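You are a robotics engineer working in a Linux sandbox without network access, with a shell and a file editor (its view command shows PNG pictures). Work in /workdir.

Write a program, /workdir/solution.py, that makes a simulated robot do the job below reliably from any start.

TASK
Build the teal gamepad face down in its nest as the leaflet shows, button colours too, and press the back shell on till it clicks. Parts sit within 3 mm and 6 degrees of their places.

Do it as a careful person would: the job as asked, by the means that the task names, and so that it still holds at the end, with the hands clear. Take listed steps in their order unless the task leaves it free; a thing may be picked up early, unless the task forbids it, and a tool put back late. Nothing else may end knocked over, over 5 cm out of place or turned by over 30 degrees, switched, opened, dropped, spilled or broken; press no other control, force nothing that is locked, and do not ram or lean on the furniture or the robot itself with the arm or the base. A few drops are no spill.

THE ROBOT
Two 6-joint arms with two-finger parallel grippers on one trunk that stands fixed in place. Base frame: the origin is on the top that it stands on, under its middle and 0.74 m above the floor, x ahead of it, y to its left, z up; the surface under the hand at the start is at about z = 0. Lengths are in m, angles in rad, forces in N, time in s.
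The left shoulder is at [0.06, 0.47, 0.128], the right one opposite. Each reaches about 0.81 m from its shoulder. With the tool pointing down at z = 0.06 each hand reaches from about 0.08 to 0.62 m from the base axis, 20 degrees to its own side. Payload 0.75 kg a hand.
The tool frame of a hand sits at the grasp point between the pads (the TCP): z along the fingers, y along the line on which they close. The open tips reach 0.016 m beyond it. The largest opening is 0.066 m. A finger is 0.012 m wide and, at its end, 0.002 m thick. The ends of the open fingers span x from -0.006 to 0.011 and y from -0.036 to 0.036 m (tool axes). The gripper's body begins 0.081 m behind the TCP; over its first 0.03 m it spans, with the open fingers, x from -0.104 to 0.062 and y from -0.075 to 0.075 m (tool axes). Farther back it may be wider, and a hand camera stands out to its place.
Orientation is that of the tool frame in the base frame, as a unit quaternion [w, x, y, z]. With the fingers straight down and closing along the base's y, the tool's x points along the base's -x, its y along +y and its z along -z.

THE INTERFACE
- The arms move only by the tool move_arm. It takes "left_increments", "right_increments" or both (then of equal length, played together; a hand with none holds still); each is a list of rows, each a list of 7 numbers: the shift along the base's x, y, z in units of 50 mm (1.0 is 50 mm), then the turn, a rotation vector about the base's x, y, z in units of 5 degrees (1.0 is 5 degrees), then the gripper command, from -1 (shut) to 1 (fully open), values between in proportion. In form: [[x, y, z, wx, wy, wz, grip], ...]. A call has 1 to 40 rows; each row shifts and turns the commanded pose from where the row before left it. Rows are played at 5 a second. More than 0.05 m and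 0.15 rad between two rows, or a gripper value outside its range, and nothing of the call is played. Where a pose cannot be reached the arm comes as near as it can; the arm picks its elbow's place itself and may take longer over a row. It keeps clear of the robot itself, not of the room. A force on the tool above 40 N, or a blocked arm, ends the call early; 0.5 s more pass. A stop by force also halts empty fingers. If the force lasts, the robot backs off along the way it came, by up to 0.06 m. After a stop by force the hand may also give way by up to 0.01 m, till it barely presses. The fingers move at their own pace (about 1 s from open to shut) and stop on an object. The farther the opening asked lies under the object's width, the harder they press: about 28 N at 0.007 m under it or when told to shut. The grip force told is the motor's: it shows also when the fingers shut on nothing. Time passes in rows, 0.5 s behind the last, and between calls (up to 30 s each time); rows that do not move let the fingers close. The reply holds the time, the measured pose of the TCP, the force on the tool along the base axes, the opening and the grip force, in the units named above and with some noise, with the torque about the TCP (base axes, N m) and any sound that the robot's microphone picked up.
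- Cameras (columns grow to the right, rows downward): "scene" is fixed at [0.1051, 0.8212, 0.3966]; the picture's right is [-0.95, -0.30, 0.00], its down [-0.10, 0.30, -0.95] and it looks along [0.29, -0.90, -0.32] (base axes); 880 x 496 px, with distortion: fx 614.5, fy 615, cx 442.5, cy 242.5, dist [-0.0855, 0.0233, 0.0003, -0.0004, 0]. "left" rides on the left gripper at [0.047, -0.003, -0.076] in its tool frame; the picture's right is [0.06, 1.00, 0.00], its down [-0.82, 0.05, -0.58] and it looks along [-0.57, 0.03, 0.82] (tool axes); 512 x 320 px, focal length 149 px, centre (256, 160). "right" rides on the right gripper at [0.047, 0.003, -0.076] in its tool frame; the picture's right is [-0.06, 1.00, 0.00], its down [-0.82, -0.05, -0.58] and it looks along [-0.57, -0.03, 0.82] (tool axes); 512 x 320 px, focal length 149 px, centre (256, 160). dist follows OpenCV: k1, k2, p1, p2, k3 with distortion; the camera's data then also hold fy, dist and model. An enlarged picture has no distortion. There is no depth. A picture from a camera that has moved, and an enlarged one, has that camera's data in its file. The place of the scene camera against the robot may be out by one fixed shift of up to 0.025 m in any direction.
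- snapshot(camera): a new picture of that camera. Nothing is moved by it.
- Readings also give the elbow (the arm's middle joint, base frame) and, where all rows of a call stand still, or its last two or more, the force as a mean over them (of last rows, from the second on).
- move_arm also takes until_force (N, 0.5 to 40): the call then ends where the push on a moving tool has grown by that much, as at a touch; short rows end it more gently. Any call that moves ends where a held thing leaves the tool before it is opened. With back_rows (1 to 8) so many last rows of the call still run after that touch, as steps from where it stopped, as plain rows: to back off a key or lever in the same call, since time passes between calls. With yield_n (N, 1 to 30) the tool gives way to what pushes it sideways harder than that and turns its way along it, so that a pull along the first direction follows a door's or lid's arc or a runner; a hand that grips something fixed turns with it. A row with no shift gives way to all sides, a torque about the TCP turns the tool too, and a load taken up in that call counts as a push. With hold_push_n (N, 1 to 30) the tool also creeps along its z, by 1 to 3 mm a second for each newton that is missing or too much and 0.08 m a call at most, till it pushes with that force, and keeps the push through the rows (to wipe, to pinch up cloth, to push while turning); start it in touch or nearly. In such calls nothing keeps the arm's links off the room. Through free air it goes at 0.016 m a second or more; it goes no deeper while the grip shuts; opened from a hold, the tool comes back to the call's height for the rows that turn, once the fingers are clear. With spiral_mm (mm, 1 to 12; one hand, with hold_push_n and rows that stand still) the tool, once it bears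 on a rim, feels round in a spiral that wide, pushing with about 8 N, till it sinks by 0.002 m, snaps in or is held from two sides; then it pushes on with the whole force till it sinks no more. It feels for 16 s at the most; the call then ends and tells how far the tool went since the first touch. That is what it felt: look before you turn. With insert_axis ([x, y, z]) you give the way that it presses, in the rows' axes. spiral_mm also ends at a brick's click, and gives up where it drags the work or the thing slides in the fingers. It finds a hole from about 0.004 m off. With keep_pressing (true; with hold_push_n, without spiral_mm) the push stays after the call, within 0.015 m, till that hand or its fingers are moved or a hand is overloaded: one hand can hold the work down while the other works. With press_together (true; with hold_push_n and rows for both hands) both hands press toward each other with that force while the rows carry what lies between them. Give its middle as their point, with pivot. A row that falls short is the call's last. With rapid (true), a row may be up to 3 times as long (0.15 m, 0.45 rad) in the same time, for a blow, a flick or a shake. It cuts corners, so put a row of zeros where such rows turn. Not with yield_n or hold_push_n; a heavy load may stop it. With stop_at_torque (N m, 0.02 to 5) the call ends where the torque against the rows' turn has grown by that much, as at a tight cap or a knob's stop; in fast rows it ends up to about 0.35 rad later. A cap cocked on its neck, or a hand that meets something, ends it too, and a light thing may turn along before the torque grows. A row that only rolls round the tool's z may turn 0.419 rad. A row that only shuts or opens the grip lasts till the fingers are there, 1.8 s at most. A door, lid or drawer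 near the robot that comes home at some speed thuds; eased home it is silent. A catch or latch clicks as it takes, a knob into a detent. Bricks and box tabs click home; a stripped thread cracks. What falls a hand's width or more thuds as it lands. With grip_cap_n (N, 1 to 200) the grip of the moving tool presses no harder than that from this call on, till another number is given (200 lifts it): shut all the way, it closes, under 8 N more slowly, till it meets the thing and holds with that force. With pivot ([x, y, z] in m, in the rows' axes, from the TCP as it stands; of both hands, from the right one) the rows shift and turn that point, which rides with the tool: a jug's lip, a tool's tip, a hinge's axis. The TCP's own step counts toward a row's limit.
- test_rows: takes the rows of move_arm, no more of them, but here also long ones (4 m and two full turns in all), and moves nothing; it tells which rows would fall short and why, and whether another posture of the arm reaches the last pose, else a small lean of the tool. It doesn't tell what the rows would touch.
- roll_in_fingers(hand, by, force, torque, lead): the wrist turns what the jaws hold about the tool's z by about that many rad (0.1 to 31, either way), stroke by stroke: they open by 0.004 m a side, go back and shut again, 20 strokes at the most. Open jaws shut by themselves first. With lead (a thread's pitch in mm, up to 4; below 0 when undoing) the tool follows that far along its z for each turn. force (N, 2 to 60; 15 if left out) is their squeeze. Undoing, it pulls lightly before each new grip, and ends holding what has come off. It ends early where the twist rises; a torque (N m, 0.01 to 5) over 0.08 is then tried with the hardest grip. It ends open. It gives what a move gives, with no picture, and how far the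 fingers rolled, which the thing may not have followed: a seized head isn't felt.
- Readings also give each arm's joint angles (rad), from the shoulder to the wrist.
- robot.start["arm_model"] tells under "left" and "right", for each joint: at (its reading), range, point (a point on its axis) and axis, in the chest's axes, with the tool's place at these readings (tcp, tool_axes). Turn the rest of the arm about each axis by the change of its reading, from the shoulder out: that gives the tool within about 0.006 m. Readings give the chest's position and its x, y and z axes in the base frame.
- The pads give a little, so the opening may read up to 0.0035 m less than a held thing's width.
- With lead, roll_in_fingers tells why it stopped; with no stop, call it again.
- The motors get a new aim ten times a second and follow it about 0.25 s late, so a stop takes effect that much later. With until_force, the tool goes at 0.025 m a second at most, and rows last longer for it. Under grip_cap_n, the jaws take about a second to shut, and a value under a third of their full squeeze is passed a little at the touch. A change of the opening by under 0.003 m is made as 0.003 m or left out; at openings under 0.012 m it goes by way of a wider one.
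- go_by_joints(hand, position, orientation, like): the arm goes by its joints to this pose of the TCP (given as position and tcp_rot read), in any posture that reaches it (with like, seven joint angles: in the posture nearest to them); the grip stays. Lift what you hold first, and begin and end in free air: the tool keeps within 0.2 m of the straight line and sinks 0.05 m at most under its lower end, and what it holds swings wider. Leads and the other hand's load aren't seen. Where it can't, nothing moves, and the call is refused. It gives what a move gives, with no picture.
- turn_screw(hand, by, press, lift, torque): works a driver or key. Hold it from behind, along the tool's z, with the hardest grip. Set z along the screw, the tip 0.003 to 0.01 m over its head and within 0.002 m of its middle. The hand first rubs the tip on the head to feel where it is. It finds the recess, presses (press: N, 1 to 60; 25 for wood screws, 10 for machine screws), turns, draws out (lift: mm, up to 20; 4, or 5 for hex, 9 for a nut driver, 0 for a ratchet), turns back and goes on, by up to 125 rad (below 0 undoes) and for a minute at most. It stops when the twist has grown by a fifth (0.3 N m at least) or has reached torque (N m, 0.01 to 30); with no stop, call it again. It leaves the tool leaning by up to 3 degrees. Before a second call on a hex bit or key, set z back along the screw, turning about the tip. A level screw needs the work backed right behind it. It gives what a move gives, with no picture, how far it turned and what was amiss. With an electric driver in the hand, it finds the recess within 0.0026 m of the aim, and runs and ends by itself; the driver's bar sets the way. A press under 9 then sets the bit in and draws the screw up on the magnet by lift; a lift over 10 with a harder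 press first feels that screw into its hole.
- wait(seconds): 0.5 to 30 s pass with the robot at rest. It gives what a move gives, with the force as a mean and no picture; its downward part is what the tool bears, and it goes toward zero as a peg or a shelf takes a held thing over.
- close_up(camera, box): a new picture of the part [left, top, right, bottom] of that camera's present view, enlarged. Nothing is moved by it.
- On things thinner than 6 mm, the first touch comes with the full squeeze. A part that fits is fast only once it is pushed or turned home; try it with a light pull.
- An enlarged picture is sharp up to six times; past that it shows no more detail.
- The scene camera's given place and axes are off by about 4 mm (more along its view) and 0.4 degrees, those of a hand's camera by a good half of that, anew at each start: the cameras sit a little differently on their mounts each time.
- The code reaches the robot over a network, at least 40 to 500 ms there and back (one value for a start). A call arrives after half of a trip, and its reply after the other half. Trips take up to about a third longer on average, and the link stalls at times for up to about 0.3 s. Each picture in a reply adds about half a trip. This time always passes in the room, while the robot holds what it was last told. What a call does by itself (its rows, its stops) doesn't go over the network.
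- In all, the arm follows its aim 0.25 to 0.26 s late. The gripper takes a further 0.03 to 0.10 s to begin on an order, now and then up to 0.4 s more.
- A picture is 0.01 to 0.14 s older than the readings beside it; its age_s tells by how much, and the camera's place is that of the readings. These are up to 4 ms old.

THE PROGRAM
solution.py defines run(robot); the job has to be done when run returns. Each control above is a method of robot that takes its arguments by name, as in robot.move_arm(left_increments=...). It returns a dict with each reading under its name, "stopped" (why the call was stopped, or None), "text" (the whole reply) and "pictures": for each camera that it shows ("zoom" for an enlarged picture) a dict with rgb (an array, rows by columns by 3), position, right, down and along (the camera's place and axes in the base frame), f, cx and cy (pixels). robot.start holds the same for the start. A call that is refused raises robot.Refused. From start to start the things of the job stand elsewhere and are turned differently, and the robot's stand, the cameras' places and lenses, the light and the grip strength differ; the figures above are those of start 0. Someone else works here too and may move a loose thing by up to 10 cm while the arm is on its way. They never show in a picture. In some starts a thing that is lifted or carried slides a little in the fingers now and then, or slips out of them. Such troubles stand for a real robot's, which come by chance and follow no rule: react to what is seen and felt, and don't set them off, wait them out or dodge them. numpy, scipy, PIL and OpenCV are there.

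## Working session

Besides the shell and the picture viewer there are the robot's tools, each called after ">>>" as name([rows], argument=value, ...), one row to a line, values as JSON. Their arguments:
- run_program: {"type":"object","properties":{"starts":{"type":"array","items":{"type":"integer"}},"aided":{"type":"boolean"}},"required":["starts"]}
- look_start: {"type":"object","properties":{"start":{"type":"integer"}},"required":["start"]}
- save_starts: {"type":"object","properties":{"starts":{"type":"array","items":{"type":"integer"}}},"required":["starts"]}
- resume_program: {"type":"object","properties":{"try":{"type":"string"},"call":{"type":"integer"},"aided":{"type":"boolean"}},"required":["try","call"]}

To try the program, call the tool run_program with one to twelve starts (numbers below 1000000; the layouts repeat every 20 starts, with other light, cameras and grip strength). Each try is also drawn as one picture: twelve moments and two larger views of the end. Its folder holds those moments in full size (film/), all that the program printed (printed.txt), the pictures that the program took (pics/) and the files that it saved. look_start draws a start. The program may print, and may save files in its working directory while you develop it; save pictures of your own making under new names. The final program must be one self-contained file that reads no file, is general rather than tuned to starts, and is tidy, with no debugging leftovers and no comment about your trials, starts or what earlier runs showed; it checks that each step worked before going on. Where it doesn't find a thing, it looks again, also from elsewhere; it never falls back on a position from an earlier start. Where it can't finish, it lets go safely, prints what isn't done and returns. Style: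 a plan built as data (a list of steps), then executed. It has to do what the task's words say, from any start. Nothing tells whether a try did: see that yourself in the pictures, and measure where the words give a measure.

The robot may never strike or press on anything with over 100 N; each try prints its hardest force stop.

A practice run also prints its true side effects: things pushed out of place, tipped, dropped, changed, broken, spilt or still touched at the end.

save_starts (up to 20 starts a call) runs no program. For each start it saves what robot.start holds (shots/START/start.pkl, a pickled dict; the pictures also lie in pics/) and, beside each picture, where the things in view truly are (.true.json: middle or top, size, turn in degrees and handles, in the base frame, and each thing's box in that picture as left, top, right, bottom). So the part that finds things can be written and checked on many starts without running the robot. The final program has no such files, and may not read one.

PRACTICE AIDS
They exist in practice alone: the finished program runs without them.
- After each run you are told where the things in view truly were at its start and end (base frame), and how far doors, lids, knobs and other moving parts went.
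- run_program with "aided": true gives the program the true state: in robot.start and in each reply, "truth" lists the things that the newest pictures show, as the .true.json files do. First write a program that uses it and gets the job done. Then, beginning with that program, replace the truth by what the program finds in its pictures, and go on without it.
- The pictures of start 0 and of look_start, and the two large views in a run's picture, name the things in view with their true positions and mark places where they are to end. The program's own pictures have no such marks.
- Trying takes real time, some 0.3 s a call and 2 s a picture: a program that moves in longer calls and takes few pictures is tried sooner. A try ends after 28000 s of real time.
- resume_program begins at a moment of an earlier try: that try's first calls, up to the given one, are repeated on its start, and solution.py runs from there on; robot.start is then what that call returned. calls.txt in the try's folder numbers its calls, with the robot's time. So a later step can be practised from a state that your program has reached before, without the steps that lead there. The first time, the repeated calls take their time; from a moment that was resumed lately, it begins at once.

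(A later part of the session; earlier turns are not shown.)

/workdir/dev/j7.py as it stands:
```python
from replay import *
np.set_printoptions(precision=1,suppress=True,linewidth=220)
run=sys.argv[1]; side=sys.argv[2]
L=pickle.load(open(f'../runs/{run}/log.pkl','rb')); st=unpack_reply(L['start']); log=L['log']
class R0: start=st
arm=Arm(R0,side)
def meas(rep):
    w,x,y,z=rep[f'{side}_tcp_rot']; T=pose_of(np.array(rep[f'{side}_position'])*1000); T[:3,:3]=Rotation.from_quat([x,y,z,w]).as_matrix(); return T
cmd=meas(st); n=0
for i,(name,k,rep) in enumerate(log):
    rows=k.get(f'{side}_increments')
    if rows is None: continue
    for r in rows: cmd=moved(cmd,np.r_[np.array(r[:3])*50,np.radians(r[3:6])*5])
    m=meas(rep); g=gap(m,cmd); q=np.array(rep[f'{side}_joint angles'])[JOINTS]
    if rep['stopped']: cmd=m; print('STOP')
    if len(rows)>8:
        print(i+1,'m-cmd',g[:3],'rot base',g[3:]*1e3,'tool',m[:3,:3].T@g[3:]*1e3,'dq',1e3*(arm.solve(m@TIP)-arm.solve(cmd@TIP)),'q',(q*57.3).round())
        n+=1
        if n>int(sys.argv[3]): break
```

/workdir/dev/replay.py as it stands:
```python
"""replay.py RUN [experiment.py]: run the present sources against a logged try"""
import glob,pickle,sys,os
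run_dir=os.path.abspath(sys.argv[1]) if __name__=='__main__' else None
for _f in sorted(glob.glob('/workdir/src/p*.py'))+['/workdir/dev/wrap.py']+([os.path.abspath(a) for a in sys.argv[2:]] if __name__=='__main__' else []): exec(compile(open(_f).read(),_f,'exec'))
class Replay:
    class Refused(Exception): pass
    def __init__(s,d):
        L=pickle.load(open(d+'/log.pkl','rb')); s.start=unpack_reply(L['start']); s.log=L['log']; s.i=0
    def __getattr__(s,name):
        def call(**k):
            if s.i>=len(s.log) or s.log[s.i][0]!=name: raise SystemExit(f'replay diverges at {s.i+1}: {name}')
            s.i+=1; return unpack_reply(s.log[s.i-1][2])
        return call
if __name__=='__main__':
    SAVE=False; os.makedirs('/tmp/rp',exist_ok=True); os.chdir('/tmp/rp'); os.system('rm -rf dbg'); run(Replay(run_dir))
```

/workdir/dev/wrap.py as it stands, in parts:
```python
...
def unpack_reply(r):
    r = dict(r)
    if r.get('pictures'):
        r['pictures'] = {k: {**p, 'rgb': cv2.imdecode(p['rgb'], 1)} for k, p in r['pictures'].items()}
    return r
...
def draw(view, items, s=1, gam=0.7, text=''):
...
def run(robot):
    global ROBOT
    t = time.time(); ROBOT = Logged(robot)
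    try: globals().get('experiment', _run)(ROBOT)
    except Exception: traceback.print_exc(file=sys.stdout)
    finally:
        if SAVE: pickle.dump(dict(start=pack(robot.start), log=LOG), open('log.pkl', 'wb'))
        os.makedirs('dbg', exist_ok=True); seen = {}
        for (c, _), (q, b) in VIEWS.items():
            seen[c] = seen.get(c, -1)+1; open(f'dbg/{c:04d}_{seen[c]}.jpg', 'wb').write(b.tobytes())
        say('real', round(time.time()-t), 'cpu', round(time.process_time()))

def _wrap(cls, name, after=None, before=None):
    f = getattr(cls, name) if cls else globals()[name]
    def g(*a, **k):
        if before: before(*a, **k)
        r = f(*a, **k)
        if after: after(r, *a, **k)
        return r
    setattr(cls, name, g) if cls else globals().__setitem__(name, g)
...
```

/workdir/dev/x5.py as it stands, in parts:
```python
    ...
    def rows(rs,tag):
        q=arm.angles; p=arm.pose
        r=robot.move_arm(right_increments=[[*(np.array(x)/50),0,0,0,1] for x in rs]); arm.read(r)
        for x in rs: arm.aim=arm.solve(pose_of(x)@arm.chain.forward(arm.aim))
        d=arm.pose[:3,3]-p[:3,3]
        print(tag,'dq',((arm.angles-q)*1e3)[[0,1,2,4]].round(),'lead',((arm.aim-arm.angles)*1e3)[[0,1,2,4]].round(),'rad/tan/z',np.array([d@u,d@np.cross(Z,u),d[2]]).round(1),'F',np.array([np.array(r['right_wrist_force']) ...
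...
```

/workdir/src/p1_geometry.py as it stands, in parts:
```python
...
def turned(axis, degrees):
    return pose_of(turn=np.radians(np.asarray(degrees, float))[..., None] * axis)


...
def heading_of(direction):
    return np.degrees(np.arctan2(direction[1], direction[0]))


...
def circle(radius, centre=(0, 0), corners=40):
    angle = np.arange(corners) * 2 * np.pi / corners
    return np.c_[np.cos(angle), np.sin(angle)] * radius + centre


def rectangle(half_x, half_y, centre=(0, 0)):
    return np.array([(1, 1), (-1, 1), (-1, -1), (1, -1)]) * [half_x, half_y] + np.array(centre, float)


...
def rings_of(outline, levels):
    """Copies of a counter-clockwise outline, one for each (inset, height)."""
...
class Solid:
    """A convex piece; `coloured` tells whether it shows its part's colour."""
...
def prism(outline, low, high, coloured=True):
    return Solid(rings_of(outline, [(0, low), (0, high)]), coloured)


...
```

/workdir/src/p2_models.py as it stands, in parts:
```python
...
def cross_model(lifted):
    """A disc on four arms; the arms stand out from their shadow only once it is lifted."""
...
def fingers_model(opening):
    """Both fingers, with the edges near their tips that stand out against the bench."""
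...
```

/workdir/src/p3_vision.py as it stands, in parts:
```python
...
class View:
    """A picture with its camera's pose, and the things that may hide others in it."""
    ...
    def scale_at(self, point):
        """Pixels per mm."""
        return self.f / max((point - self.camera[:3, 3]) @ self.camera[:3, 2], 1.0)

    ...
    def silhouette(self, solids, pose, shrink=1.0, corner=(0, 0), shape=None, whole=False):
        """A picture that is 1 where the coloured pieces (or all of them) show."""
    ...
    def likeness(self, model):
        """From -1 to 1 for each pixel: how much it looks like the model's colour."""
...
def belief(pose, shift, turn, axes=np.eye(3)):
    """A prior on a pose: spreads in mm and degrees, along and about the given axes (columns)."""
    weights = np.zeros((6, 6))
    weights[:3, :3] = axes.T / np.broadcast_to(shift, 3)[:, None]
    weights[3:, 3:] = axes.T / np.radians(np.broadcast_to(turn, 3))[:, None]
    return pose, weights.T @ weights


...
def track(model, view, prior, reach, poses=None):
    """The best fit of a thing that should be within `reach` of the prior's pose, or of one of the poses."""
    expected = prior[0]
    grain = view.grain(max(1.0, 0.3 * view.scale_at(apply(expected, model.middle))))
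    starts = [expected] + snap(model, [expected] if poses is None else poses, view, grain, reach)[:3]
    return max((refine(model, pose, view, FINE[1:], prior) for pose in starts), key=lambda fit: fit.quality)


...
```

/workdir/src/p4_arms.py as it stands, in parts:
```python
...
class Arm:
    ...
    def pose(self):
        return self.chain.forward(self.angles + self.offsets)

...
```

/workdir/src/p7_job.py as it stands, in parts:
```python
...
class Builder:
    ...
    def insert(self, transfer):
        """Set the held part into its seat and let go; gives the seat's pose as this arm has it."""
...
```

>>> run_program(starts=[8])

```text
start 8: the program ran to its end; ended at 80 s after 69 calls; force stops 0; side effects: none; picture: runs/016_start8/film.png
truly, at the start (base frame, m): red pad button middle [0.409, -0.056, 0.013], turned 170.0 degrees; yellow pad button middle [0.373, 0.078, 0.013], turned 110.0 degrees; blue pad button middle [0.407, 0.007, 0.013], turned -83.0 degrees; green pad button middle [0.491, 0.167, 0.007], turned -16.0 degrees; direction cross middle [0.247, 0.091, 0.014], turned 101.0 degrees; contact pad middle [0.305, 0.19, 0.016], turned -90.0 degrees; contact pad middle [0.305, 0.25, 0.016], turned -90.0 degrees; main board middle [0.457, -0.164, 0.022], turned -58.0 degrees; flat battery middle [0.345, -0.215, 0.011], turned -90.0 degrees; upright rumble motor middle [0.454, -0.015, 0.017], turned 96.0 degrees; upright rumble motor middle [0.177, -0.038, 0.011], turned -99.0 degrees; teal back shell middle [0.416, 0.195, 0.015], turned -90.0 degrees; front shell middle [0.328, 0.0, 0.032], turned -90.0 degrees; grey work board middle [0.35, 0.0, 0.022], turned -90.0 degrees; teal gamepad leaflet middle [0.615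, 0.0, 0.133], turned -90.0 degrees
truly, at the end (base frame, m): red pad button middle [0.409, -0.056, 0.013], turned 170.0 degrees; yellow pad button middle [0.373, 0.078, 0.013], turned 110.0 degrees; blue pad button middle [0.407, 0.007, 0.013], turned -83.0 degrees; green pad button middle [0.491, 0.167, 0.007], turned -16.0 degrees; direction cross middle [0.247, 0.091, 0.014], turned 101.0 degrees; contact pad middle [0.305, 0.19, 0.016], turned -90.0 degrees; contact pad middle [0.305, 0.25, 0.016], turned -90.0 degrees; main board middle [0.457, -0.164, 0.022], turned -58.0 degrees; flat battery middle [0.345, -0.215, 0.011], turned -90.0 degrees; upright rumble motor middle [0.454, -0.015, 0.017], turned 96.0 degrees; upright rumble motor middle [0.177, -0.038, 0.011], turned -99.0 degrees; teal back shell middle [0.416, 0.195, 0.015], turned -90.0 degrees; front shell middle [0.328, 0.0, 0.032], turned -90.0 degrees; grey work board middle [0.35, 0.0, 0.022], turned -90.0 degrees; teal gamepad leaflet middle [0.615, 0.0, 0.133], turned -90.0 degrees; yellow cloth middle [0.299, 0.551, 0.023], its own corners [[0.298, 0.558, 0.001], [0.269, 0.457, 0.001], [0.282, 0.527, 0.06], [0.32, 0.669, 0.001]], 22% lying open
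04.   49.] rad/tan/z [ 0.5 -0.1 40.5] F [-14.7  -3.3]
rest dq [ -1.   5. -11.   8.] lead [  0.  33. -93.  41.] rad/tan/z [-0.1 -0.4  0.7] F [-13.1  -3.9]
down1 dq [  0.   3. 126. -91.] lead [ -0. -44. -14.   1.] rad/tan/z [ -0.4   0.2 -38.8] F [20.8  2.6]
rest dq [ 0. -7. 10. -8.] lead [ -0. -37. -24.   9.] rad/tan/z [0.3 0.  0.9] F [19.4  2.4]
up9 dq [  -0.   19. -168.  113.] lead [ -0.  18. -61.  27.] rad/tan/z [ 1.3 -0.1 38.2] F [-11.8  -2.3]
down9 dq [   1.  -13.  160. -109.] lead [ -1. -42. -16.   5.] rad/tan/z [ -1.1   0.4 -39.2] F [20.8  1.9]
up9 dq [  -1.   56. -246.  152.] lead [ -0. -26.  25. -16.] rad/tan/z [ 2.6 -0.4 39.5] F [-6.2 -0.6]
down9 dq [   0.  -34.  206. -132.] lead [ -0. -65.  24. -15.] rad/tan/z [ -0.9   0.1 -40.2] F [21.   2.2]
up9 dq [  -0.   26. -190.  123.] lead [ -0. -18.   9.  -7.] rad/tan/z [ 0.7 -0.  40. ] F [-7.6 -1.2]
down9 dq [  -0.  -37.  208. -131.] lead [ -0. -54.   6.  -8.] rad/tan/z [ -1.8  -0.  -39.4] F [20.3  2.3]
dn dq [ 0. -3. 10. -7.] lead [ -0. -54.   7.  -8.] rad/tan/z [-0.1  0.1 -1.4] F [21.5  2.1]
dn dq [  0. -12.  32. -20.] lead [ -1. -45. -15.   4.] rad/tan/z [-0.9  0.1 -2.6] F [21.4  2.2]
dn dq [-0. -2.  7. -5.] lead [ -0. -46. -12.   2.] rad/tan/z [-0.1 -0.3 -1.1] F [21.6  2.8]
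dn dq [-0. -1.  1. -0.] lead [  0. -48.  -4.  -5.] rad/tan/z [-0.1 -0.1  0.1] F [21.   1.5]
dn dq [  0. -10.  22. -16.] lead [ -0. -40. -16.   4.] rad/tan/z [-0.1  0.3 -1. ] F [16.7  1.3]
dn dq [-0.  0. 10. -7.] lead [ -0. -42. -17.   4.] rad/tan/z [-0.4 -0.1 -3. ] F [20.7  1.6]
dn dq [ -0.  -8.  19. -12.] lead [  0. -36. -28.  10.] rad/tan/z [-0.7 -0.2 -1. ] F [21.6  1.5]
dn dq [ 0.  2.  2. -5.] lead [ -0. -40. -22.   7.] rad/tan/z [ 0.4  0.3 -2. ] F [20.9  2.6]
dn dq [ 0. -2.  5. -5.] lead [ -0. -40. -18.   6.] rad/tan/z [ 0.3  0.  -0.5] F [19.7  1.7]
dn dq [-0. -0. 10. -8.] lead [ -0. -41. -20.   7.] rad/tan/z [-0.3 -0.  -2.9] F [20.5  2. ]
dn dq [-0. -2.  6. -3.] lead [ -0. -41. -19.   5.] rad/tan/z [-0.4 -0.1 -0.8] F [ 6.6 -2. ]
dn dq [-0.  3. -6.  2.] lead [ -0. -46.  -5.  -3.] rad/tan/z [ 0.7 -0.1 -0.1] F [19.3  2.6]
dn dq [ -0.  -2.  15. -12.] lead [  0. -45. -12.   2.] rad/tan/z [-0.3 -0.1 -3.3] F [21.2  1.5]
dn dq [-0. -5.  9. -7.] lead [  0. -41. -14.   3.] rad/tan/z [ 0. -0. -0.] F [10.6 -0.6]
dn dq [-0. -0. -1. -1.] lead [  0. -42.  -6.  -1.] rad/tan/z [ 0.4 -0.   0.3] F [ 7.9 -1.3]
dn dq [ 0.  5. -2. -2.] lead [ -0. -48.   3.  -5.] rad/tan/z [ 0.5  0.2 -2.3] F [19.8  1.5]
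every row is in reach
[69 80s] real 82 cpu 2
```

```bash
cd /workdir; head -44 runs/016_start8/printed.txt
```

```text
[1.01 0.9  0.49 0.   1.76 1.01]
in dq [ -1.   2.  15. -13.] lead [ -2. -23.   8. -10.] rad/tan/z [ 0.2 -0.3 -5.4] F [8.9 2.4]
in dq [ -0.   4.  20. -11.] lead [ -2. -34.   1.  -6.] rad/tan/z [-1.2 -0.1 -8. ] F [13.3  2.8]
in dq [ 0.  2. 13. -7.] lead [ -2. -43.   1.  -5.] rad/tan/z [-0.9  0.1 -4.8] F [17.4  2.6]
in dq [-0.  0.  1.  1.] lead [ -2. -49.  12. -12.] rad/tan/z [-0.3 -0.1 -0.5] F [18.8  2.2]
in dq [ -1.  -7.  27. -14.] lead [ -2. -49.  -3.  -3.] rad/tan/z [-1.5 -0.3 -4.1] F [21.1  2. ]
in dq [  0. -13.  23. -12.] lead [ -2. -43. -14.   3.] rad/tan/z [-1.3  0.1  0.2] F [21.1  2.1]
in dq [-0. -1.  1. -0.] lead [ -2. -48.  -4.  -2.] rad/tan/z [-0.1 -0.1  0.1] F [19.7  2.1]
in dq [ 0. -5. 10. -4.] lead [ -2. -49.  -2.  -3.] rad/tan/z [-0.6  0.1  0.1] F [20.3  2. ]
in dq [-0. -8. 13. -4.] lead [ -2. -46.  -5.  -4.] rad/tan/z [-1.3 -0.1  0.7] F [20.6  2.4]
in dq [  0.  -7.  16. -10.] lead [ -2. -44. -11.   1.] rad/tan/z [-0.7  0.2 -0.7] F [19.8  2.8]
in dq [-0.  3. -6.  5.] lead [ -2. -53.   6.  -9.] rad/tan/z [-0.   0.   0.1] F [19.8  1.5]
in dq [ -0. -14.  27. -16.] lead [ -2. -45. -11.   3.] rad/tan/z [-1.1 -0.  -0.3] F [ 8.4 -1.1]
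in dq [-0. -3.  5. -1.] lead [ -2. -47.  -6.  -1.] rad/tan/z [-0.6 -0.   0.1] F [20.9  1.3]
in dq [ -0. -12.  23. -10.] lead [ -2. -41. -19.   5.] rad/tan/z [-1.8 -0.1 -0.1] F [20.4  1.6]
out dq [ 0.  2. -7.  3.] lead [ -2. -37. -22.   6.] rad/tan/z [0.6 0.1 0.9] F [-3.1 -4.7]
out dq [-0. -2. -9.  3.] lead [ -2. -30. -22.   8.] rad/tan/z [ 1.2 -0.   3.8] F [-6.5 -3.6]
out dq [ -0.  -1. -12.   4.] lead [ -2. -24. -21.   8.] rad/tan/z [ 1.3 -0.2  3.9] F [-9.1 -5. ]
out dq [ -0.   0. -21.  10.] lead [ -1. -19. -10.   3.] rad/tan/z [ 1.8 -0.2  6.1] F [-13.2  -3.2]
out dq [ 0.  1. -2.  1.] lead [ -1. -14. -19.   6.] rad/tan/z [0.1 0.1 0.2] F [-14.   -3.1]
out dq [  0.  -2. -14.   7.] lead [ -2.  -6. -16.   4.] rad/tan/z [1.  0.1 5.4] F [-17.5  -4.5]
out dq [ -0.  11. -22.  10.] lead [ -2. -11.  -5.  -1.] rad/tan/z [ 1.5 -0.   0.5] F [-17.5  -4.1]
out dq [  0.   8. -16.  10.] lead [ -2. -13.   0.  -5.] rad/tan/z [0.6 0.  0.1] F [-17.2  -4.1]
out dq [-0.  2. -1. -2.] lead [ -1.  -9. -10.   3.] rad/tan/z [ 0.6 -0.2 -1. ] F [-17.7  -3.9]
out dq [  0.  12. -23.  13.] lead [ -1. -15.   0.  -5.] rad/tan/z [ 0.9 -0.   0. ] F [-18.4  -3.9]
out dq [ 0. -0. -4.  2.] lead [-1. -8. -8. -0.] rad/tan/z [0.3 0.  1.1] F [-17.1  -3.6]
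out dq [ -0.   6. -12.   6.] lead [-1. -8. -9. -0.] rad/tan/z [ 0.6 -0.1  0.1] F [-18.3  -3.8]
out dq [  0.   9. -16.   7.] lead [-1. -9. -7. -1.] rad/tan/z [ 0.9  0.1 -0.1] F [-17.2  -4.3]
out dq [ 0. -4.  8. -6.] lead [ -1.   2. -28.  11.] rad/tan/z [ 0. -0. -0.] F [-13.5  -2.9]
up1 dq [  -1.   49. -147.  102.] lead [ -0.  26. -86.  40.] rad/tan/z [-0.3  0.  15. ] F [-11.7  -1.9]
rest dq [  0.  27. -61.  30.] lead [ -1.  -1. -26.  11.] rad/tan/z [1.5 0.1 2.3] F [-10.2  -0.7]
down1 dq [  -0.  -30.  186. -126.] lead [ -0. -44.  -7.   5.] rad/tan/z [ -0.4  -0.2 -36.9] F [20.4  1.6]
rest dq [ 0.  0.  8. -1.] lead [ -0. -44. -16.   6.] rad/tan/z [-1.3  0.1 -2.6] F [19.7  0.5]
up1 dq [   0.    2. -133.   94.] lead [ -1.  28. -87.  43.] rad/tan/z [ 0.8  0.2 38. ] F [-14.   -2.5]
rest dq [  0.   6. -14.   7.] lead [ -1.  22. -74.  36.] rad/tan/z [0.3 0.2 0.4] F [-12.2  -1.9]
down1 dq [  -0.  -21.  174. -115.] lead [ -1. -31. -43.  20.] rad/tan/z [ -2.2   0.  -39.1] F [20.1  1.8]
rest dq [ 0. -5.  7. -4.] lead [ -1. -27. -50.  24.] rad/tan/z [-0.1  0.   0.5] F [ 1.8 -3.2]
up1 dq [  -0.   11. -149.  104.] lead [  -1.   36. -105.   52.] rad/tan/z [ 1.5 -0.2 37.7] F [-14.2  -2.4]
rest dq [ -0.   9. -19.  10.] lead [ -1.  27. -86.  42.] rad/tan/z [ 0.4 -0.1  0.5] F [-11.5  -3.5]
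down1 dq [   0.   -5.  147. -104.] lead [ -1. -41. -28.  14.] rad/tan/z [ -0.8   0.1 -40. ] F [20.2  1.3]
rest dq [ 0. -6. 11. -6.] lead [ -1. -34. -40.  20.] rad/tan/z [-0.5  0.   0.3] F [18.9  3. ]
up1 dq [  -0.    1. -140.  102.] lead [  -1.   38. -104.   49.] rad/tan/z [ 0.5 -0.1 40.5] F [-14.7  -3.3]
rest dq [ -1.   5. -11.   8.] lead [  0.  33. -93.  41.] rad/tan/z [-0.1 -0.4  0.7] F [-13.1  -3.9]
down1 dq [  0.   3. 126. -91.] lead [ -0. -44. -14.   1.] rad/tan/z [ -0.4   0.2 -38.8] F [20.8  2.6]
```

```bash
cd /workdir/dev; cat > j10.py <<'E'
import pickle,numpy as np,sys
np.set_printoptions(precision=1,suppress=True,linewidth=220)
L=pickle.load(open(f'../runs/{sys.argv[1]}/log.pkl','rb'))['log']
for rng in sys.argv[2:]:
    a,b=map(int,rng.split('-'))
    for c in range(a,b+1):
        n,k,r=L[c-1]
        if n!='move_arm': print(c,n); continue
        s='left' if 'left_increments' in k else 'right'; rows=np.array(k[s+'_increments'])
        print(c,s[0],len(rows),'cmd',rows[:,:3].sum(0)*50,'pos',np.array(r[s+'_position'])*1e3,'F',np.array(r[s+'_wrist_force']),'w',round(r[s+'_gripper_width']*1e3,1),r[s+'_gripper_force'],{a:b for a,b in k.items() if 'incr' not in a} or '',r['stopped'] or '',[v for kk,v in r.items() if 'sound' in kk] or '')
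    print()
E
python3 j10.py 015_start3 388-390 399-406 412-417 425-428 436-440; python3 j10.py 015_start8 303-308 315-318 572-576
```

```text
388 r 2 cmd [ 0.1  0.3 -3. ] pos [256.2 -22.8  29.7] F [-1.  -1.1  1.9] w 42.0 0.0   
389 r 2 cmd [0. 0. 0.] pos [256.7 -23.   29.5] F [-1.2  0.6  5.6] w 28.6 31.7   
390 r 2 cmd [0. 0. 0.] pos [256.7 -22.9  29.5] F [-1.1 -1.1  5.6] w 28.6 32.0   

399 r 3 cmd [ -5.3  -0.9 -22.4] pos [353.6 -92.4  56.7] F [2.2 1.7 1.8] w 28.6 32.1   
400 r 2 cmd [2.4 3.4 0.8] pos [353.4 -92.2  55.3] F [-5.1 -7.9 -0.3] w 28.6 32.2   
401 r 2 cmd [ 0.3  1.1 -2.3] pos [353.3 -90.5  52.3] F [-6.6 -9.2 -0.1] w 28.6 31.9   
402 r 4 cmd [ -1.9  -2.4 -11.7] pos [354.7 -88.7  51.2] F [ 2.5  2.7 12.4] w 28.6 31.6   
403 r 5 cmd [ -0.2  -0.1 -10.1] pos [355.7 -87.2  47.1] F [ 1.1 -0.1 15.4] w 28.6 31.8   
404 r 4 cmd [-0.2 -0.2 -8.9] pos [356.7 -86.7  45.8] F [ 0.5  0.  27.5] w 28.6 32.1   
405 r 9 cmd [-0.3 -3.9 45.8] pos [348.7 -97.6  49.6] F [-1.4 -1.1 -4.8] w 28.6 32.0   
406 r 9 cmd [ 3.3  6.  16.7] pos [354.6 -90.2  83.5] F [-5.3 -8.  -0.4] w 28.6 31.9   

412 r 2 cmd [-1.4 -0.4 -3. ] pos [353.9 -88.6  51. ] F [2.3 1.3 3.3] w 28.3 32.1   
413 r 2 cmd [ 2.2 -2.2 -2. ] pos [355.3 -90.   48.7] F [1.1 3.  3.3] w 28.3 31.6   
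414 r 5 cmd [ 0.3 -0.2 -9.1] pos [355.7 -89.6  46.2] F [ 1.9  4.  16.9] w 28.3 31.9   
415 r 5 cmd [-0.2 -0.1 -9.1] pos [356.8 -89.   46.1] F [-0.5 -0.4 23.8] w 28.3 32.0   
416 r 5 cmd [ -0.4  -0.3 -11.9] pos [358.5 -88.7  43.8] F [-4.1 -4.7 29.5] w 28.3 32.2   
417 r 5 cmd [-1.7  0.1 53. ] pos [349.  -95.3  50.2] F [-1.8 -1.7 -4.8] w 28.1 32.0   

425 r 2 cmd [ 0.3 -0.1 -1.5] pos [353.4 -88.4  48.2] F [-0.1  1.2  3.1] w 28.1 31.9   
426 r 5 cmd [-0.1  0.1 -9.9] pos [354.2 -87.8  45.2] F [-0.6 -0.2 15.2] w 28.1 31.6   
427 r 5 cmd [-0.2 -0.  -9.3] pos [356.1 -86.   44.7] F [-1.5  0.3 23.8] w 28.1 32.2   
428 r 5 cmd [ -0.4  -0.2 -11.7] pos [356.4 -85.6  44.7] F [-4.8 -3.1 40. ] w 28.1 31.5   

436 r 2 cmd [3.  3.2 1.2] pos [356.2 -88.8  48.4] F [-6.1 -8.9 -0.2] w 28.1 31.8   
437 r 2 cmd [-2.2 -2.7 -3.7] pos [355.7 -89.5  46.4] F [2.3 3.8 2.4] w 28.1 31.8   
438 r 4 cmd [ 0.4 -0.2 -8.3] pos [355.8 -89.3  45.1] F [ 1.6  3.2 16.9] w 28.1 31.6   
439 r 5 cmd [-0.1 -0.  -9.6] pos [355.8 -89.2  44.9] F [-2.8 -1.1 24.5] w 28.1 31.8   
440 r 6 cmd [ -0.4  -0.2 -12.3] pos [355.8 -88.9  45.2] F [-2.5 -2.8  4.3] w 28.1 31.7  stopped in row 6 (right hand): the force on the tool passed its limit at 44 N (the readings are from after the stop); the commanded pose is now the measured one 

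303 r 2 cmd [-0.3  0.2 -2.6] pos [351.  -39.9  56.9] F [1.7 1.2 3.5] w 28.3 31.9   
304 r 2 cmd [ 2.1 -1.  -1.6] pos [350.9 -40.1  54.4] F [0.6 1.4 4.6] w 28.3 32.2   
305 r 5 cmd [-0.1  0.  -9.9] pos [351.9 -38.7  51.2] F [ 2.   3.7 11.3] w 28.3 31.6   
306 r 5 cmd [-0.1 -0.1 -9.1] pos [352.7 -38.2  47.4] F [ 0.5  1.7 18.9] w 28.7 32.2   
307 r 4 cmd [-0.2 -0.1 -8.2] pos [353.6 -37.7  48.5] F [-2.4 -3.5 25.7] w 28.3 32.0   
308 r 5 cmd [ 1.8  0.3 41.7] pos [352.4 -43.   57. ] F [-3.5 -6.3 -1.9] w 28.3 32.2   

315 r 2 cmd [ 0.5 -0.2 -2.3] pos [351.  -38.2  54.9] F [-0.5 -0.3  1.9] w 28.3 31.7   
316 r 2 cmd [-0.2  0.2 -2. ] pos [350.7 -38.1  53. ] F [-0.4 -0.9  2.6] w 28.3 32.0   
317 r 5 cmd [-0.2  0.1 -9.7] pos [350.8 -38.   43.9] F [2.7 3.8 4.4] w 28.3 32.3   
318 r 2 cmd [0. 0. 0.] pos [352.2 -39.3  43.8] F [-0.8 -2.6  6.6] w 34.3 0.0   

572 l 2 cmd [2.9 0.4 1. ] pos [350.    3.1  61.1] F [-8.  12.7 -1.1] w 57.0 31.9   
573 l 5 cmd [ -0.7   1.  -12.8] pos [350.7   2.2  53.5] F [ 0.4 -2.2  7.6] w 57.0 31.6   
574 l 3 cmd [-0.   0.  -4.7] pos [350.9   2.   51.5] F [ 4.9 -5.8 15.1] w 57.0 32.1   
575 l 2 cmd [0. 0. 0.] pos [350.5   2.7  45.1] F [-4.9  7.8  0.8] w 63.3 0.1   
576 l 9 cmd [ 1.2 -1.8 64.7] pos [351.5   2.7  83. ] F [ 0.2 -0.4 -5.6] w 63.3 0.2   
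```

```bash
cd /workdir/dev; cat x4.py | head -20; python3 - <<'E'
import pickle,numpy as np
L=pickle.load(open('../runs/015_start8/log.pkl','rb'))['log']
print(L[573][2].keys()); print(L[573][2]['text'][-400:]); print(L[577][2].keys())
import collections
for run in('015_start8','015_start3'):
    L=pickle.load(open(f'../runs/{run}/log.pkl','rb'))['log']
    for i,(n,k,r) in enumerate(L):
        t=r['text']
        if any(w in t for w in('sound','click','thud','heard')): print(run,i+1,[l for l in t.split('\n') if any(w in l for w in('sound','click','thud','heard'))])
# Fz in free descents
R=[r for run in('015_start8','015_start3') for r in pickle.load(open(f'../runs/{run}/rec.pkl','rb'))]
d=[(r['q1'][2],r['f'][2],r['p1'][2,3]-r['p0'][2,3]) for r in R if len(r['aims']) and r['p1'][2,3]>52 or (len(r['aims']) and not r['load'] and r['p1'][2,3]>18 and r['p1'][2,3]<24)]
d=np.array(d)
for lo,hi in((0,.7),(.7,1),(1,1.3),(1.3,1.6),(1.6,3)):
    m=(d[:,0]>lo)&(d[:,0]<=hi); print(lo,hi,m.sum(),np.percentile(d[m,1],[0,5,50,95,100]))
E
```

```text
def experiment(robot):
    B = Builder(robot); B.calibrate(); keep = []; b = B.bench
    say('shell', ps(b.shell))
    for a in B.arms: say(a.side, 'off', a.offsets*1e3, 'bal', a.balance, 'mount', a.mount[:3,3])
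    def kept(tag, arm, v): keep.append((tag, len(LOG), v.camera, arm.pose, arm.opening, arm.balance))
    try:
        B.find_leaflet(); say('leaflet', ps(b.leaflet)); B.read_leaflet()
    except Trouble as t: say('TROUBLE', t)
    truth = robot.start['truth']; truth = truth['things'] if isinstance(truth, dict) else truth
    for t in sorted(truth, key=lambda t: t['centre'][1]):
        if any(k in t['name'] for k in ('leaflet', 'jack', 'work board', 'front shell', 'cloth')): continue
        c = np.array(t['centre'])*1000; r = norm(t['size'])*500
        for slant, bearing, d in ((20, None, 125), (50, -40, 150), (45, 50, 150)):
            try: arm = B.visit(c, d+r*.8, slant, bearing)
            except Trouble as e: say(e); continue
            kept(t['name'], arm, arm.look(c + grid((-r-8, r+8), (-r-8, r+8))))
    pickle.dump(dict(keep=keep, shell=b.shell, leaflet=b.leaflet, truth=truth), open('keep.pkl', 'wb'))
dict_keys(['stopped', 'text', 'time_s', 'left_position', 'left_tcp_rot', 'left_wrist_force', 'left_torque', 'left_gripper_width', 'left_gripper_force', 'left_joint angles', 'left_elbow', 'right_position', 'right_tcp_rot', 'right_wrist_force', 'right_torque', 'right_gripper_width', 'right_gripper_force', 'right_joint angles', 'right_elbow', "left joints allow a turn about the tool's z of", 'chest position', 'chest axes', 'pictures'])

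right_wrist_force: [1.7, 1.7, 0.4]
right_torque: [0.03, -0.05, 0.0]
right_gripper_width: 0.0658
right_gripper_force: 0.0
right_joint angles: [0.464, -0.476, 0.0, 2.073, -0.035, 1.466, 0.119]
right_elbow: [-0.016, -0.508, 0.422]
left joints allow a turn about the tool's z of: [2.443, -3.665]
chest position: [0.0001, 0.0, 0.128]
chest axes: [[1.0, 0.0, 0.0001], [0.0, 1.0, 0.0], [-0.0001, 0.0, 1.0]]
dict_keys(['stopped', 'text', '1.57 times; it has an f, cx and cy of its own', 'pictures'])
0 0.7 6 [-5.   -4.55 -1.8   3.9   4.1 ]
0.7 1 49 [-9.4  -5.6  -1.9   2.16  3.8 ]
1 1.3 30 [-5.7   -4.955 -0.35   3.655  4.6  ]
1.3 1.6 50 [-5.3   -4.485  0.05   4.42   4.9  ]
1.6 3 72 [-6.4  -4.89  1.25  3.7   4.4 ]
```

```bash
cd /workdir; cat > solution.py <<'E'
import numpy as np
def run(robot):
    print(list(robot.start.keys()))
    def mv(tag,rows,**k):
        r=robot.move_arm(left_increments=rows,**k)
        extra=[l for l in r['text'].split('\n') if not l.startswith(('left','right','chest','time'))]
        print(tag,r['time_s'],r['left_position'],r['left_wrist_force'],r['left_gripper_width'],r['stopped'],extra,{a:b for a,b in r.items() if not a.startswith(('left','right','chest','time','text','pictures','stopped'))})
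        return r
    mv('shut',[[0,0,0,0,0,0,-1]]*6)
    for k in range(22):
        r=mv('down',[[0,0,-0.08,0,0,0,-1]]*1+[[0,0,0,0,0,0,-1]])
        if r['left_wrist_force'][2]>32: break
    mv('up',[[0,0,0.3,0,0,0,-1]]*6)
    mv('open',[[0,0,0,0,0,0,1]]*6)
    robot.snapshot(camera='left')
    robot.close_up(camera='scene',box=[330,270,477,353])
E
```

```text
(no output)
```

>>> resume_program(try="015_start8", call=576)

```text
start 8: the program ran to its end; ended at 950 s after 24 calls; force stops 0; side effects: none; picture: runs/017_start8/film.png
truly, at the start (base frame, m): red pad button middle [0.409, -0.056, 0.013], turned 170.0 degrees; yellow pad button middle [0.373, 0.078, 0.013], turned 110.0 degrees; blue pad button middle [0.407, 0.007, 0.013], turned -83.0 degrees; green pad button middle [0.491, 0.167, 0.007], turned -16.0 degrees; direction cross middle [0.247, 0.091, 0.014], turned 101.0 degrees; contact pad middle [0.305, 0.19, 0.016], turned -90.0 degrees; contact pad middle [0.305, 0.25, 0.016], turned -90.0 degrees; main board middle [0.457, -0.164, 0.022], turned -58.0 degrees; flat battery middle [0.345, -0.215, 0.011], turned -90.0 degrees; upright rumble motor middle [0.454, -0.015, 0.017], turned 96.0 degrees; upright rumble motor middle [0.177, -0.038, 0.011], turned -99.0 degrees; teal back shell middle [0.416, 0.195, 0.015], turned -90.0 degrees; front shell middle [0.328, 0.0, 0.032], turned -90.0 degrees; grey work board middle [0.35, 0.0, 0.022], turned -90.0 degrees; teal gamepad leaflet middle [0.615, 0.0, 0.133], turned -90.0 degrees
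truly, at the end (base frame, m): yellow pad button middle [0.354, 0.058, 0.025], turned 12.0 degrees; teal back shell middle [0.332, -0.003, 0.044], turned -90.0 degrees; front shell middle [0.332, -0.003, 0.032], turned -90.0 degrees; grey work board middle [0.353, -0.003, 0.022], turned -90.0 degrees; teal gamepad leaflet middle [0.615, 0.0, 0.133], turned -90.0 degrees; blue patch lead middle [0.303, -0.528, 0.002]; yellow patch lead middle [0.328, -0.528, 0.002]; blue jack plug middle [0.438, -0.426, 0.006], turned -90.0 degrees; white patch lead middle [0.354, -0.528, 0.002]; red patch lead middle [0.381, -0.528, 0.002]; yellow jack plug middle [0.466, -0.444, 0.006], turned -90.0 degrees; green patch lead middle [0.408, -0.528, 0.002]; white jack plug middle [0.494, -0.462, 0.006], turned -90.0 degrees; red jack plug middle [0.523, -0.48, 0.006], turned -90.0 degrees; blue jack plug middle [0.438, -0.63, 0.006], turned -90.0 degrees; green jack plug middle [0.551, -0.498, 0.006], turned -90.0 degrees
['stopped', 'text', 'time_s', 'left_position', 'left_tcp_rot', 'left_wrist_force', 'left_torque', 'left_gripper_width', 'left_gripper_force', 'left_joint angles', 'left_elbow', 'right_position', 'right_tcp_rot', 'right_wrist_force', 'right_torque', 'right_gripper_width', 'right_gripper_force', 'right_joint angles', 'right_elbow', "left joints allow a turn about the tool's z of", 'chest position', 'chest axes', 'pictures', 'arm_model']
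shut 924.8 [0.3524, 0.0024, 0.0886] [0.0, 0.6, -2.9] 0.0 None [] {}
down 925.9 [0.3526, 0.0018, 0.0873] [7.8, -13.6, 0.8] 0.0 None [] {}
down 926.9 [0.352, 0.0026, 0.0823] [8.9, -14.3, 0.4] 0.0 None [] {}
down 928.0 [0.3518, 0.0016, 0.081] [8.0, -12.9, 1.1] 0.0 None [] {}
down 929.0 [0.3518, 0.0018, 0.0771] [7.3, -13.6, 1.4] 0.0 None [] {}
down 930.1 [0.3514, 0.0018, 0.0736] [7.6, -12.1, 0.4] 0.0 None [] {}
down 931.2 [0.3512, 0.0022, 0.0701] [8.5, -13.6, 3.5] 0.0 None [] {}
down 932.3 [0.3511, 0.0022, 0.07] [8.5, -12.1, 4.6] 0.0 None [] {}
down 933.3 [0.3511, 0.0022, 0.07] [5.5, -9.5, 8.5] 0.0 None [] {}
down 934.4 [0.3513, 0.002, 0.0695] [5.3, -8.6, 9.6] 0.0 None [] {}
down 935.5 [0.3514, 0.0019, 0.0689] [4.6, -8.1, 11.1] 0.0 None [] {}
down 936.6 [0.3516, 0.0016, 0.0684] [3.2, -5.8, 13.6] 0.0 None [] {}
down 937.6 [0.3519, 0.0014, 0.0678] [3.0, -6.5, 14.3] 0.0 None [] {}
down 938.7 [0.3521, 0.0012, 0.0676] [2.8, -5.9, 14.8] 0.0 None [] {}
down 939.8 [0.3527, 0.0006, 0.0674] [2.0, -3.9, 16.3] 0.0 None [] {}
down 940.9 [0.353, 0.0001, 0.0687] [0.5, 0.1, 21.4] 0.0 None [] {}
down 941.9 [0.3528, 0.0001, 0.0665] [-2.3, 2.4, 19.6] 0.0 None ['heard: snap'] {'heard': 'snap'}
down 943.0 [0.3529, -0.0002, 0.0656] [-1.7, 2.1, 24.7] 0.0 None [] {}
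down 944.0 [0.353, -0.0003, 0.0654] [-3.2, 3.9, 26.8] 0.0 None [] {}
down 945.1 [0.353, -0.0003, 0.0653] [-2.5, 3.3, 32.9] 0.0 None [] {}
up 947.0 [0.3529, 0.0014, 0.118] [-6.9, 11.4, -3.6] 0.0 None [] {}
open 949.6 [0.352, 0.0001, 0.1203] [-1.6, 1.4, 0.5] 0.0655 None [] {}
```

```bash
cd /workdir/dev; python3 j7.py 015_start3 left 100 | tail -12; python3 j10.py 015_start3 372-378
```

```text
58 m-cmd [-2.1  5.3  4.7] rot base [ 3.4 12.8  7. ] tool [ 8.4  9.4 -8.3] dq [ -5.  -17.1   4.8  11.2  19.8  -0. ] q [ 71.   2. 101.   2.  72.  12.]
122 m-cmd [-2.   3.6  0.2] rot base [-5.6 12.1  6.7] tool [11.3  5.5 -8. ] dq [ -6.  -18.3  33.9  12.9 -11.4  -0.9] q [47. 49. 47.  2. 79.  8.]
132 m-cmd [ -0.9   0.9 -17.5] rot base [32.3  4.7 -2.6] tool [-30.4 -11.1   4.9] dq [  4.8  29.6   3.8 -11.7  -2.7   3.1] q [61. 42. 53. -3. 82. 90.]
136 m-cmd [ -1.6   3.6 -16.8] rot base [30.3  6.6  0.1] tool [-29.1  -8.9   5.9] dq [ 2.5 21.  18.6 -8.1 -8.6  5.6] q [ 64.  41.  59. -11.  77.  96.]
146 m-cmd [ 0.9 -1.6  4.7] rot base [-11.5  10.7  -0.8] tool [14.3  6.5 -0.6] dq [ -8.7   7.8 -20.9  15.5  18.6  -8.6] q [ 25. -26. 117.   5.  85.   6.]
213 m-cmd [-2.   6.8  0.3] rot base [ 0.9 20.2  7.8] tool [15.7 11.2 -9.8] dq [ -9.1 -22.7  41.4  17.3  -7.1  -4.2] q [58. 44. 55.  4. 77.  1.]
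231 m-cmd [-4.   1.7 -0.4] rot base [-2.2 22.  -2. ] tool [22.   3.2 -0. ] dq [-2.7 -8.6 18.1 20.1  0.8 -5.5] q [ 58.  46.  47.   6.  84. -19.]
265 m-cmd [ 0.1 -1.1  5.4] rot base [-8.4  9.4 -3.5] tool [11.1  6.5  2.5] dq [ -6.5   4.8 -21.4  12.2  21.9  -9.3] q [ 25. -27. 118.   3.  85.   7.]
361 m-cmd [-2.3  6.2  3.7] rot base [ 0.1 19.9  7.8] tool [ 14.8  10.5 -11.3] dq [-12.5 -20.9  11.9  24.3  19.5 -17.8] q [ 60.   4. 120.   3.  46.   2.]
STOP
374 m-cmd [-0.8  4.7  0.7] rot base [-1.7 18.5  1.5] tool [17.6  5.7 -2.3] dq [0. 0. 0. 0. 0. 0.] q [68. 41. 57.  3. 80.  1.]
381 m-cmd [ 3.5 -3.1 10.3] rot base [ -2.9 -11.7   1.3] tool [ -1.  -12.1  -0.5] dq [  8.1   5.6 -38.   -2.8  19.9  10.8] q [ 24. -26. 118.   3.  85.   6.]
372 l 2 cmd [0. 0. 0.] pos [235.  143.5  30.1] F [-2.7  4.1  2. ] w 28.6 31.9   
373 l 6 cmd [ 0.6 -1.5 36.8] pos [234.6 143.5  53.5] F [-0.9  1.1 -5.9] w 28.6 31.7   
374 l 9 cmd [  18.2 -181.2   12.9] pos [255.6 -39.3  74.8] F [-0.2  1.4 -0.4] w 0.0 24.9  stopped in row 9 (left hand): the held thing left the tool; the commanded pose is now the measured one 
375 l 5 cmd [-59.8  11.8 116.9] pos [199.5 -31.2 177.4] F [ 0.1  2.4 -5.7] w 65.9 0.1   
376 close_up
377 l 6 cmd [  56.7   -5.8 -125.5] pos [251.  -36.1  76. ] F [ 0.9 -2.8  4.6] w 65.9 0.0   
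378 close_up
```

```bash
cd /workdir; rm -f v/a.png; D=runs/015_start8/dbg; python3 - <<'E'
import cv2,numpy as np,glob
D='/workdir/runs/015_start8/dbg/'
ims=[cv2.imread(D+f'{c:04d}_0.jpg') for c in (328,349,374,458,477,488,548,567,578)]
cv2.imwrite('/workdir/v/a.png',np.vstack([np.hstack(ims[k:k+3]) for k in (0,3,6)]))
E
```

```text
(no output)
```

View /workdir/v/a.png

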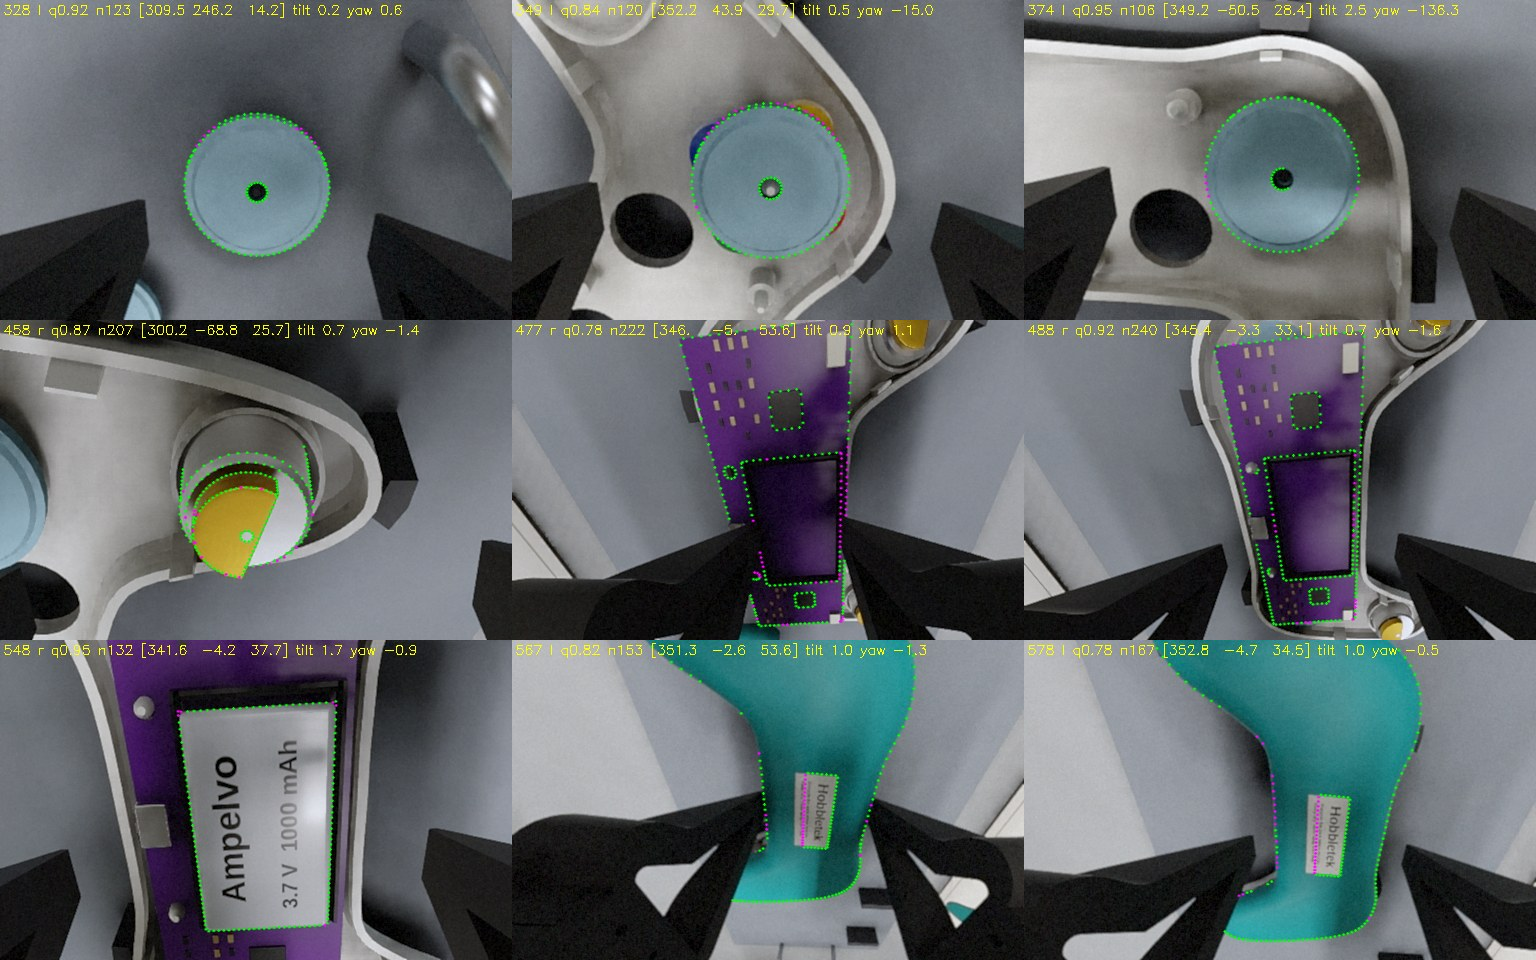

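```bash
cd /workdir/dev; cat >> wrap.py <<'E'
import inspect
KEEP = []
def _keep(f, m, v, prior, *a):
    who = [fr.function for fr in inspect.stack(0)[2:7] if fr.function in ('pick', 'measure_load', 'measure_shell', 'check', 'locate')]
    arm = [a for a in BUILDER.arms if a.side == v.arm][0]
    names = [n for n, p in BUILDER.bench.parts.items() if m is p.model]
    KEEP.append(dict(call=v.call, who=who[0] if who else '', name=names[0] if names else 'shell' if m is BUILDER.bench.shell_model else 'cross', arm=v.arm, camera=v.camera, hand=arm.pose, opening=arm.opening,
                     balance=arm.balance, prior=prior[0], pose=f.pose, q=f.quality, shell=BUILDER.bench.shell))
_wrap(None, 'track', _keep)
_wrap(Builder, '__init__', lambda r, s, robot: globals().__setitem__('BUILDER', s))
E
sed -i "s|        if SAVE: pickle.dump(dict(start=pack(robot.start), log=LOG), open('log.pkl', 'wb'))|&\n        pickle.dump(KEEP, open('keep.pkl', 'wb'))|" wrap.py
sed -i "s|os.makedirs('/tmp/rp',exist_ok=True); os.chdir('/tmp/rp'); os.system('rm -rf dbg')|rp='/tmp/rp/'+os.path.basename(run_dir); os.makedirs(rp,exist_ok=True); os.chdir(rp); os.system('rm -rf dbg')|" replay.py
(python3 replay.py ../runs/015_start8 | tail -1 &  python3 replay.py ../runs/015_start3 | tail -1; wait); for s in 3 8; do cp /tmp/rp/015_start$s/keep.pkl ../runs/015_start$s/; done
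cat > lv.py <<'E'
from replay import *
sys.path.insert(0,'/workdir')
_L={}
def log(run):
    if run not in _L: _L.clear(); _L[run]=pickle.load(open(f'/workdir/runs/{run}/log.pkl','rb'))['log']
    return _L[run]
def pic(run,c): return unpack_reply(log(run)[c-1][2])['pictures']['zoom']
def kept(run,test=lambda k:True):
    for k in pickle.load(open(f'/workdir/runs/{run}/keep.pkl','rb')):
        if test(k): yield k,View(pic(run,k['call']),k['camera'],k['balance'],[(fingers_model(round(k['opening'])).solids,k['hand'])])
def sheet(ims,cols=3,scale=1):
    ims=[cv2.resize(i,None,fx=scale,fy=scale,interpolation=cv2.INTER_AREA) for i in ims]; ims+=[ims[0]*0]*(-len(ims)%cols)
    if os.path.exists('/workdir/v/a.png'): os.remove('/workdir/v/a.png')
    cv2.imwrite('/workdir/v/a.png',np.vstack([np.hstack(ims[k:k+cols]) for k in range(0,len(ims),cols)]))
E
cat > t6.py <<'E'
from lv import *
def arms(c):
    out=[]
    for r in (rectangle(13,4.5),rectangle(4.5,13)): out.append(Solid(rings_of(r,[(c,0),(0,c),(0,9)])))
    return out
disc=[prism(circle(15,corners=72),9,13)]; m=cross_model(False); ims=[]
for run,c in [('015_start3',392),('015_start8',245),('015_start8',269),('015_start8',296)]:
    for k,v in kept(run,lambda k:k['call']==c):
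        f=track(m,v,belief(k['prior'],(2,.6,2),(1,2,3),k['hand'][:3,:3]),5); like=v.likeness(m)*(1-v.silhouette(disc,f.pose))
        for ch in (0.01,.5,.8,1,1.3):
            A=arms(ch); sc=np.array([(like*v.silhouette(A,f.pose@turned(Z,t))).sum() for t in range(90)])/v.scale_at(f.pose[:3,3])**2
            b=sc.argmax(); far=[s for t,s in enumerate(sc) if 8<(t-b)%90<82]
            print(c,ch,'q%.2f'%f.quality,'yaw',round(heading_of((f.pose@turned(Z,b))[:3,0])%90),'best %.1f second %.1f'%(sc.max(),max(far)),np.roll(sc,4-b)[:9].round(1))
            if ch==.8: ims.append(draw(v,[(A+disc,f.pose@turned(Z,b))],2)[100:400,260:760]); ims.append(cv2.cvtColor(cv2.resize((like*127+128).astype(np.uint8),None,fx=2,fy=2),8)[100:400,260:760])
sheet(ims,4,.75)
E
python3 t6.py
```

```text
[440 782s] real 105 cpu 104
[578 923s] real 109 cpu 109
[0 0s]   track q0.85 n114 [ 0.2 -0.2  0.  -0.8  0.  -0. ]Traceback (most recent call last):
  File "/workdir/dev/t6.py", line 9, in <module>
    f=track(m,v,belief(k['prior'],(2,.6,2),(1,2,3),k['hand'][:3,:3]),5); like=v.likeness(m)*(1-v.silhouette(disc,f.pose))
  File "/workdir/dev/wrap.py", line 80, in g
    if after: after(r, *a, **k)
              ~~~~~^^^^^^^^^^^^
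  File "/workdir/dev/wrap.py", line 99, in _keep
    arm = [a for a in BUILDER.arms if a.side == v.arm][0]
                      ^^^^^^^
NameError: name 'BUILDER' is not defined
```

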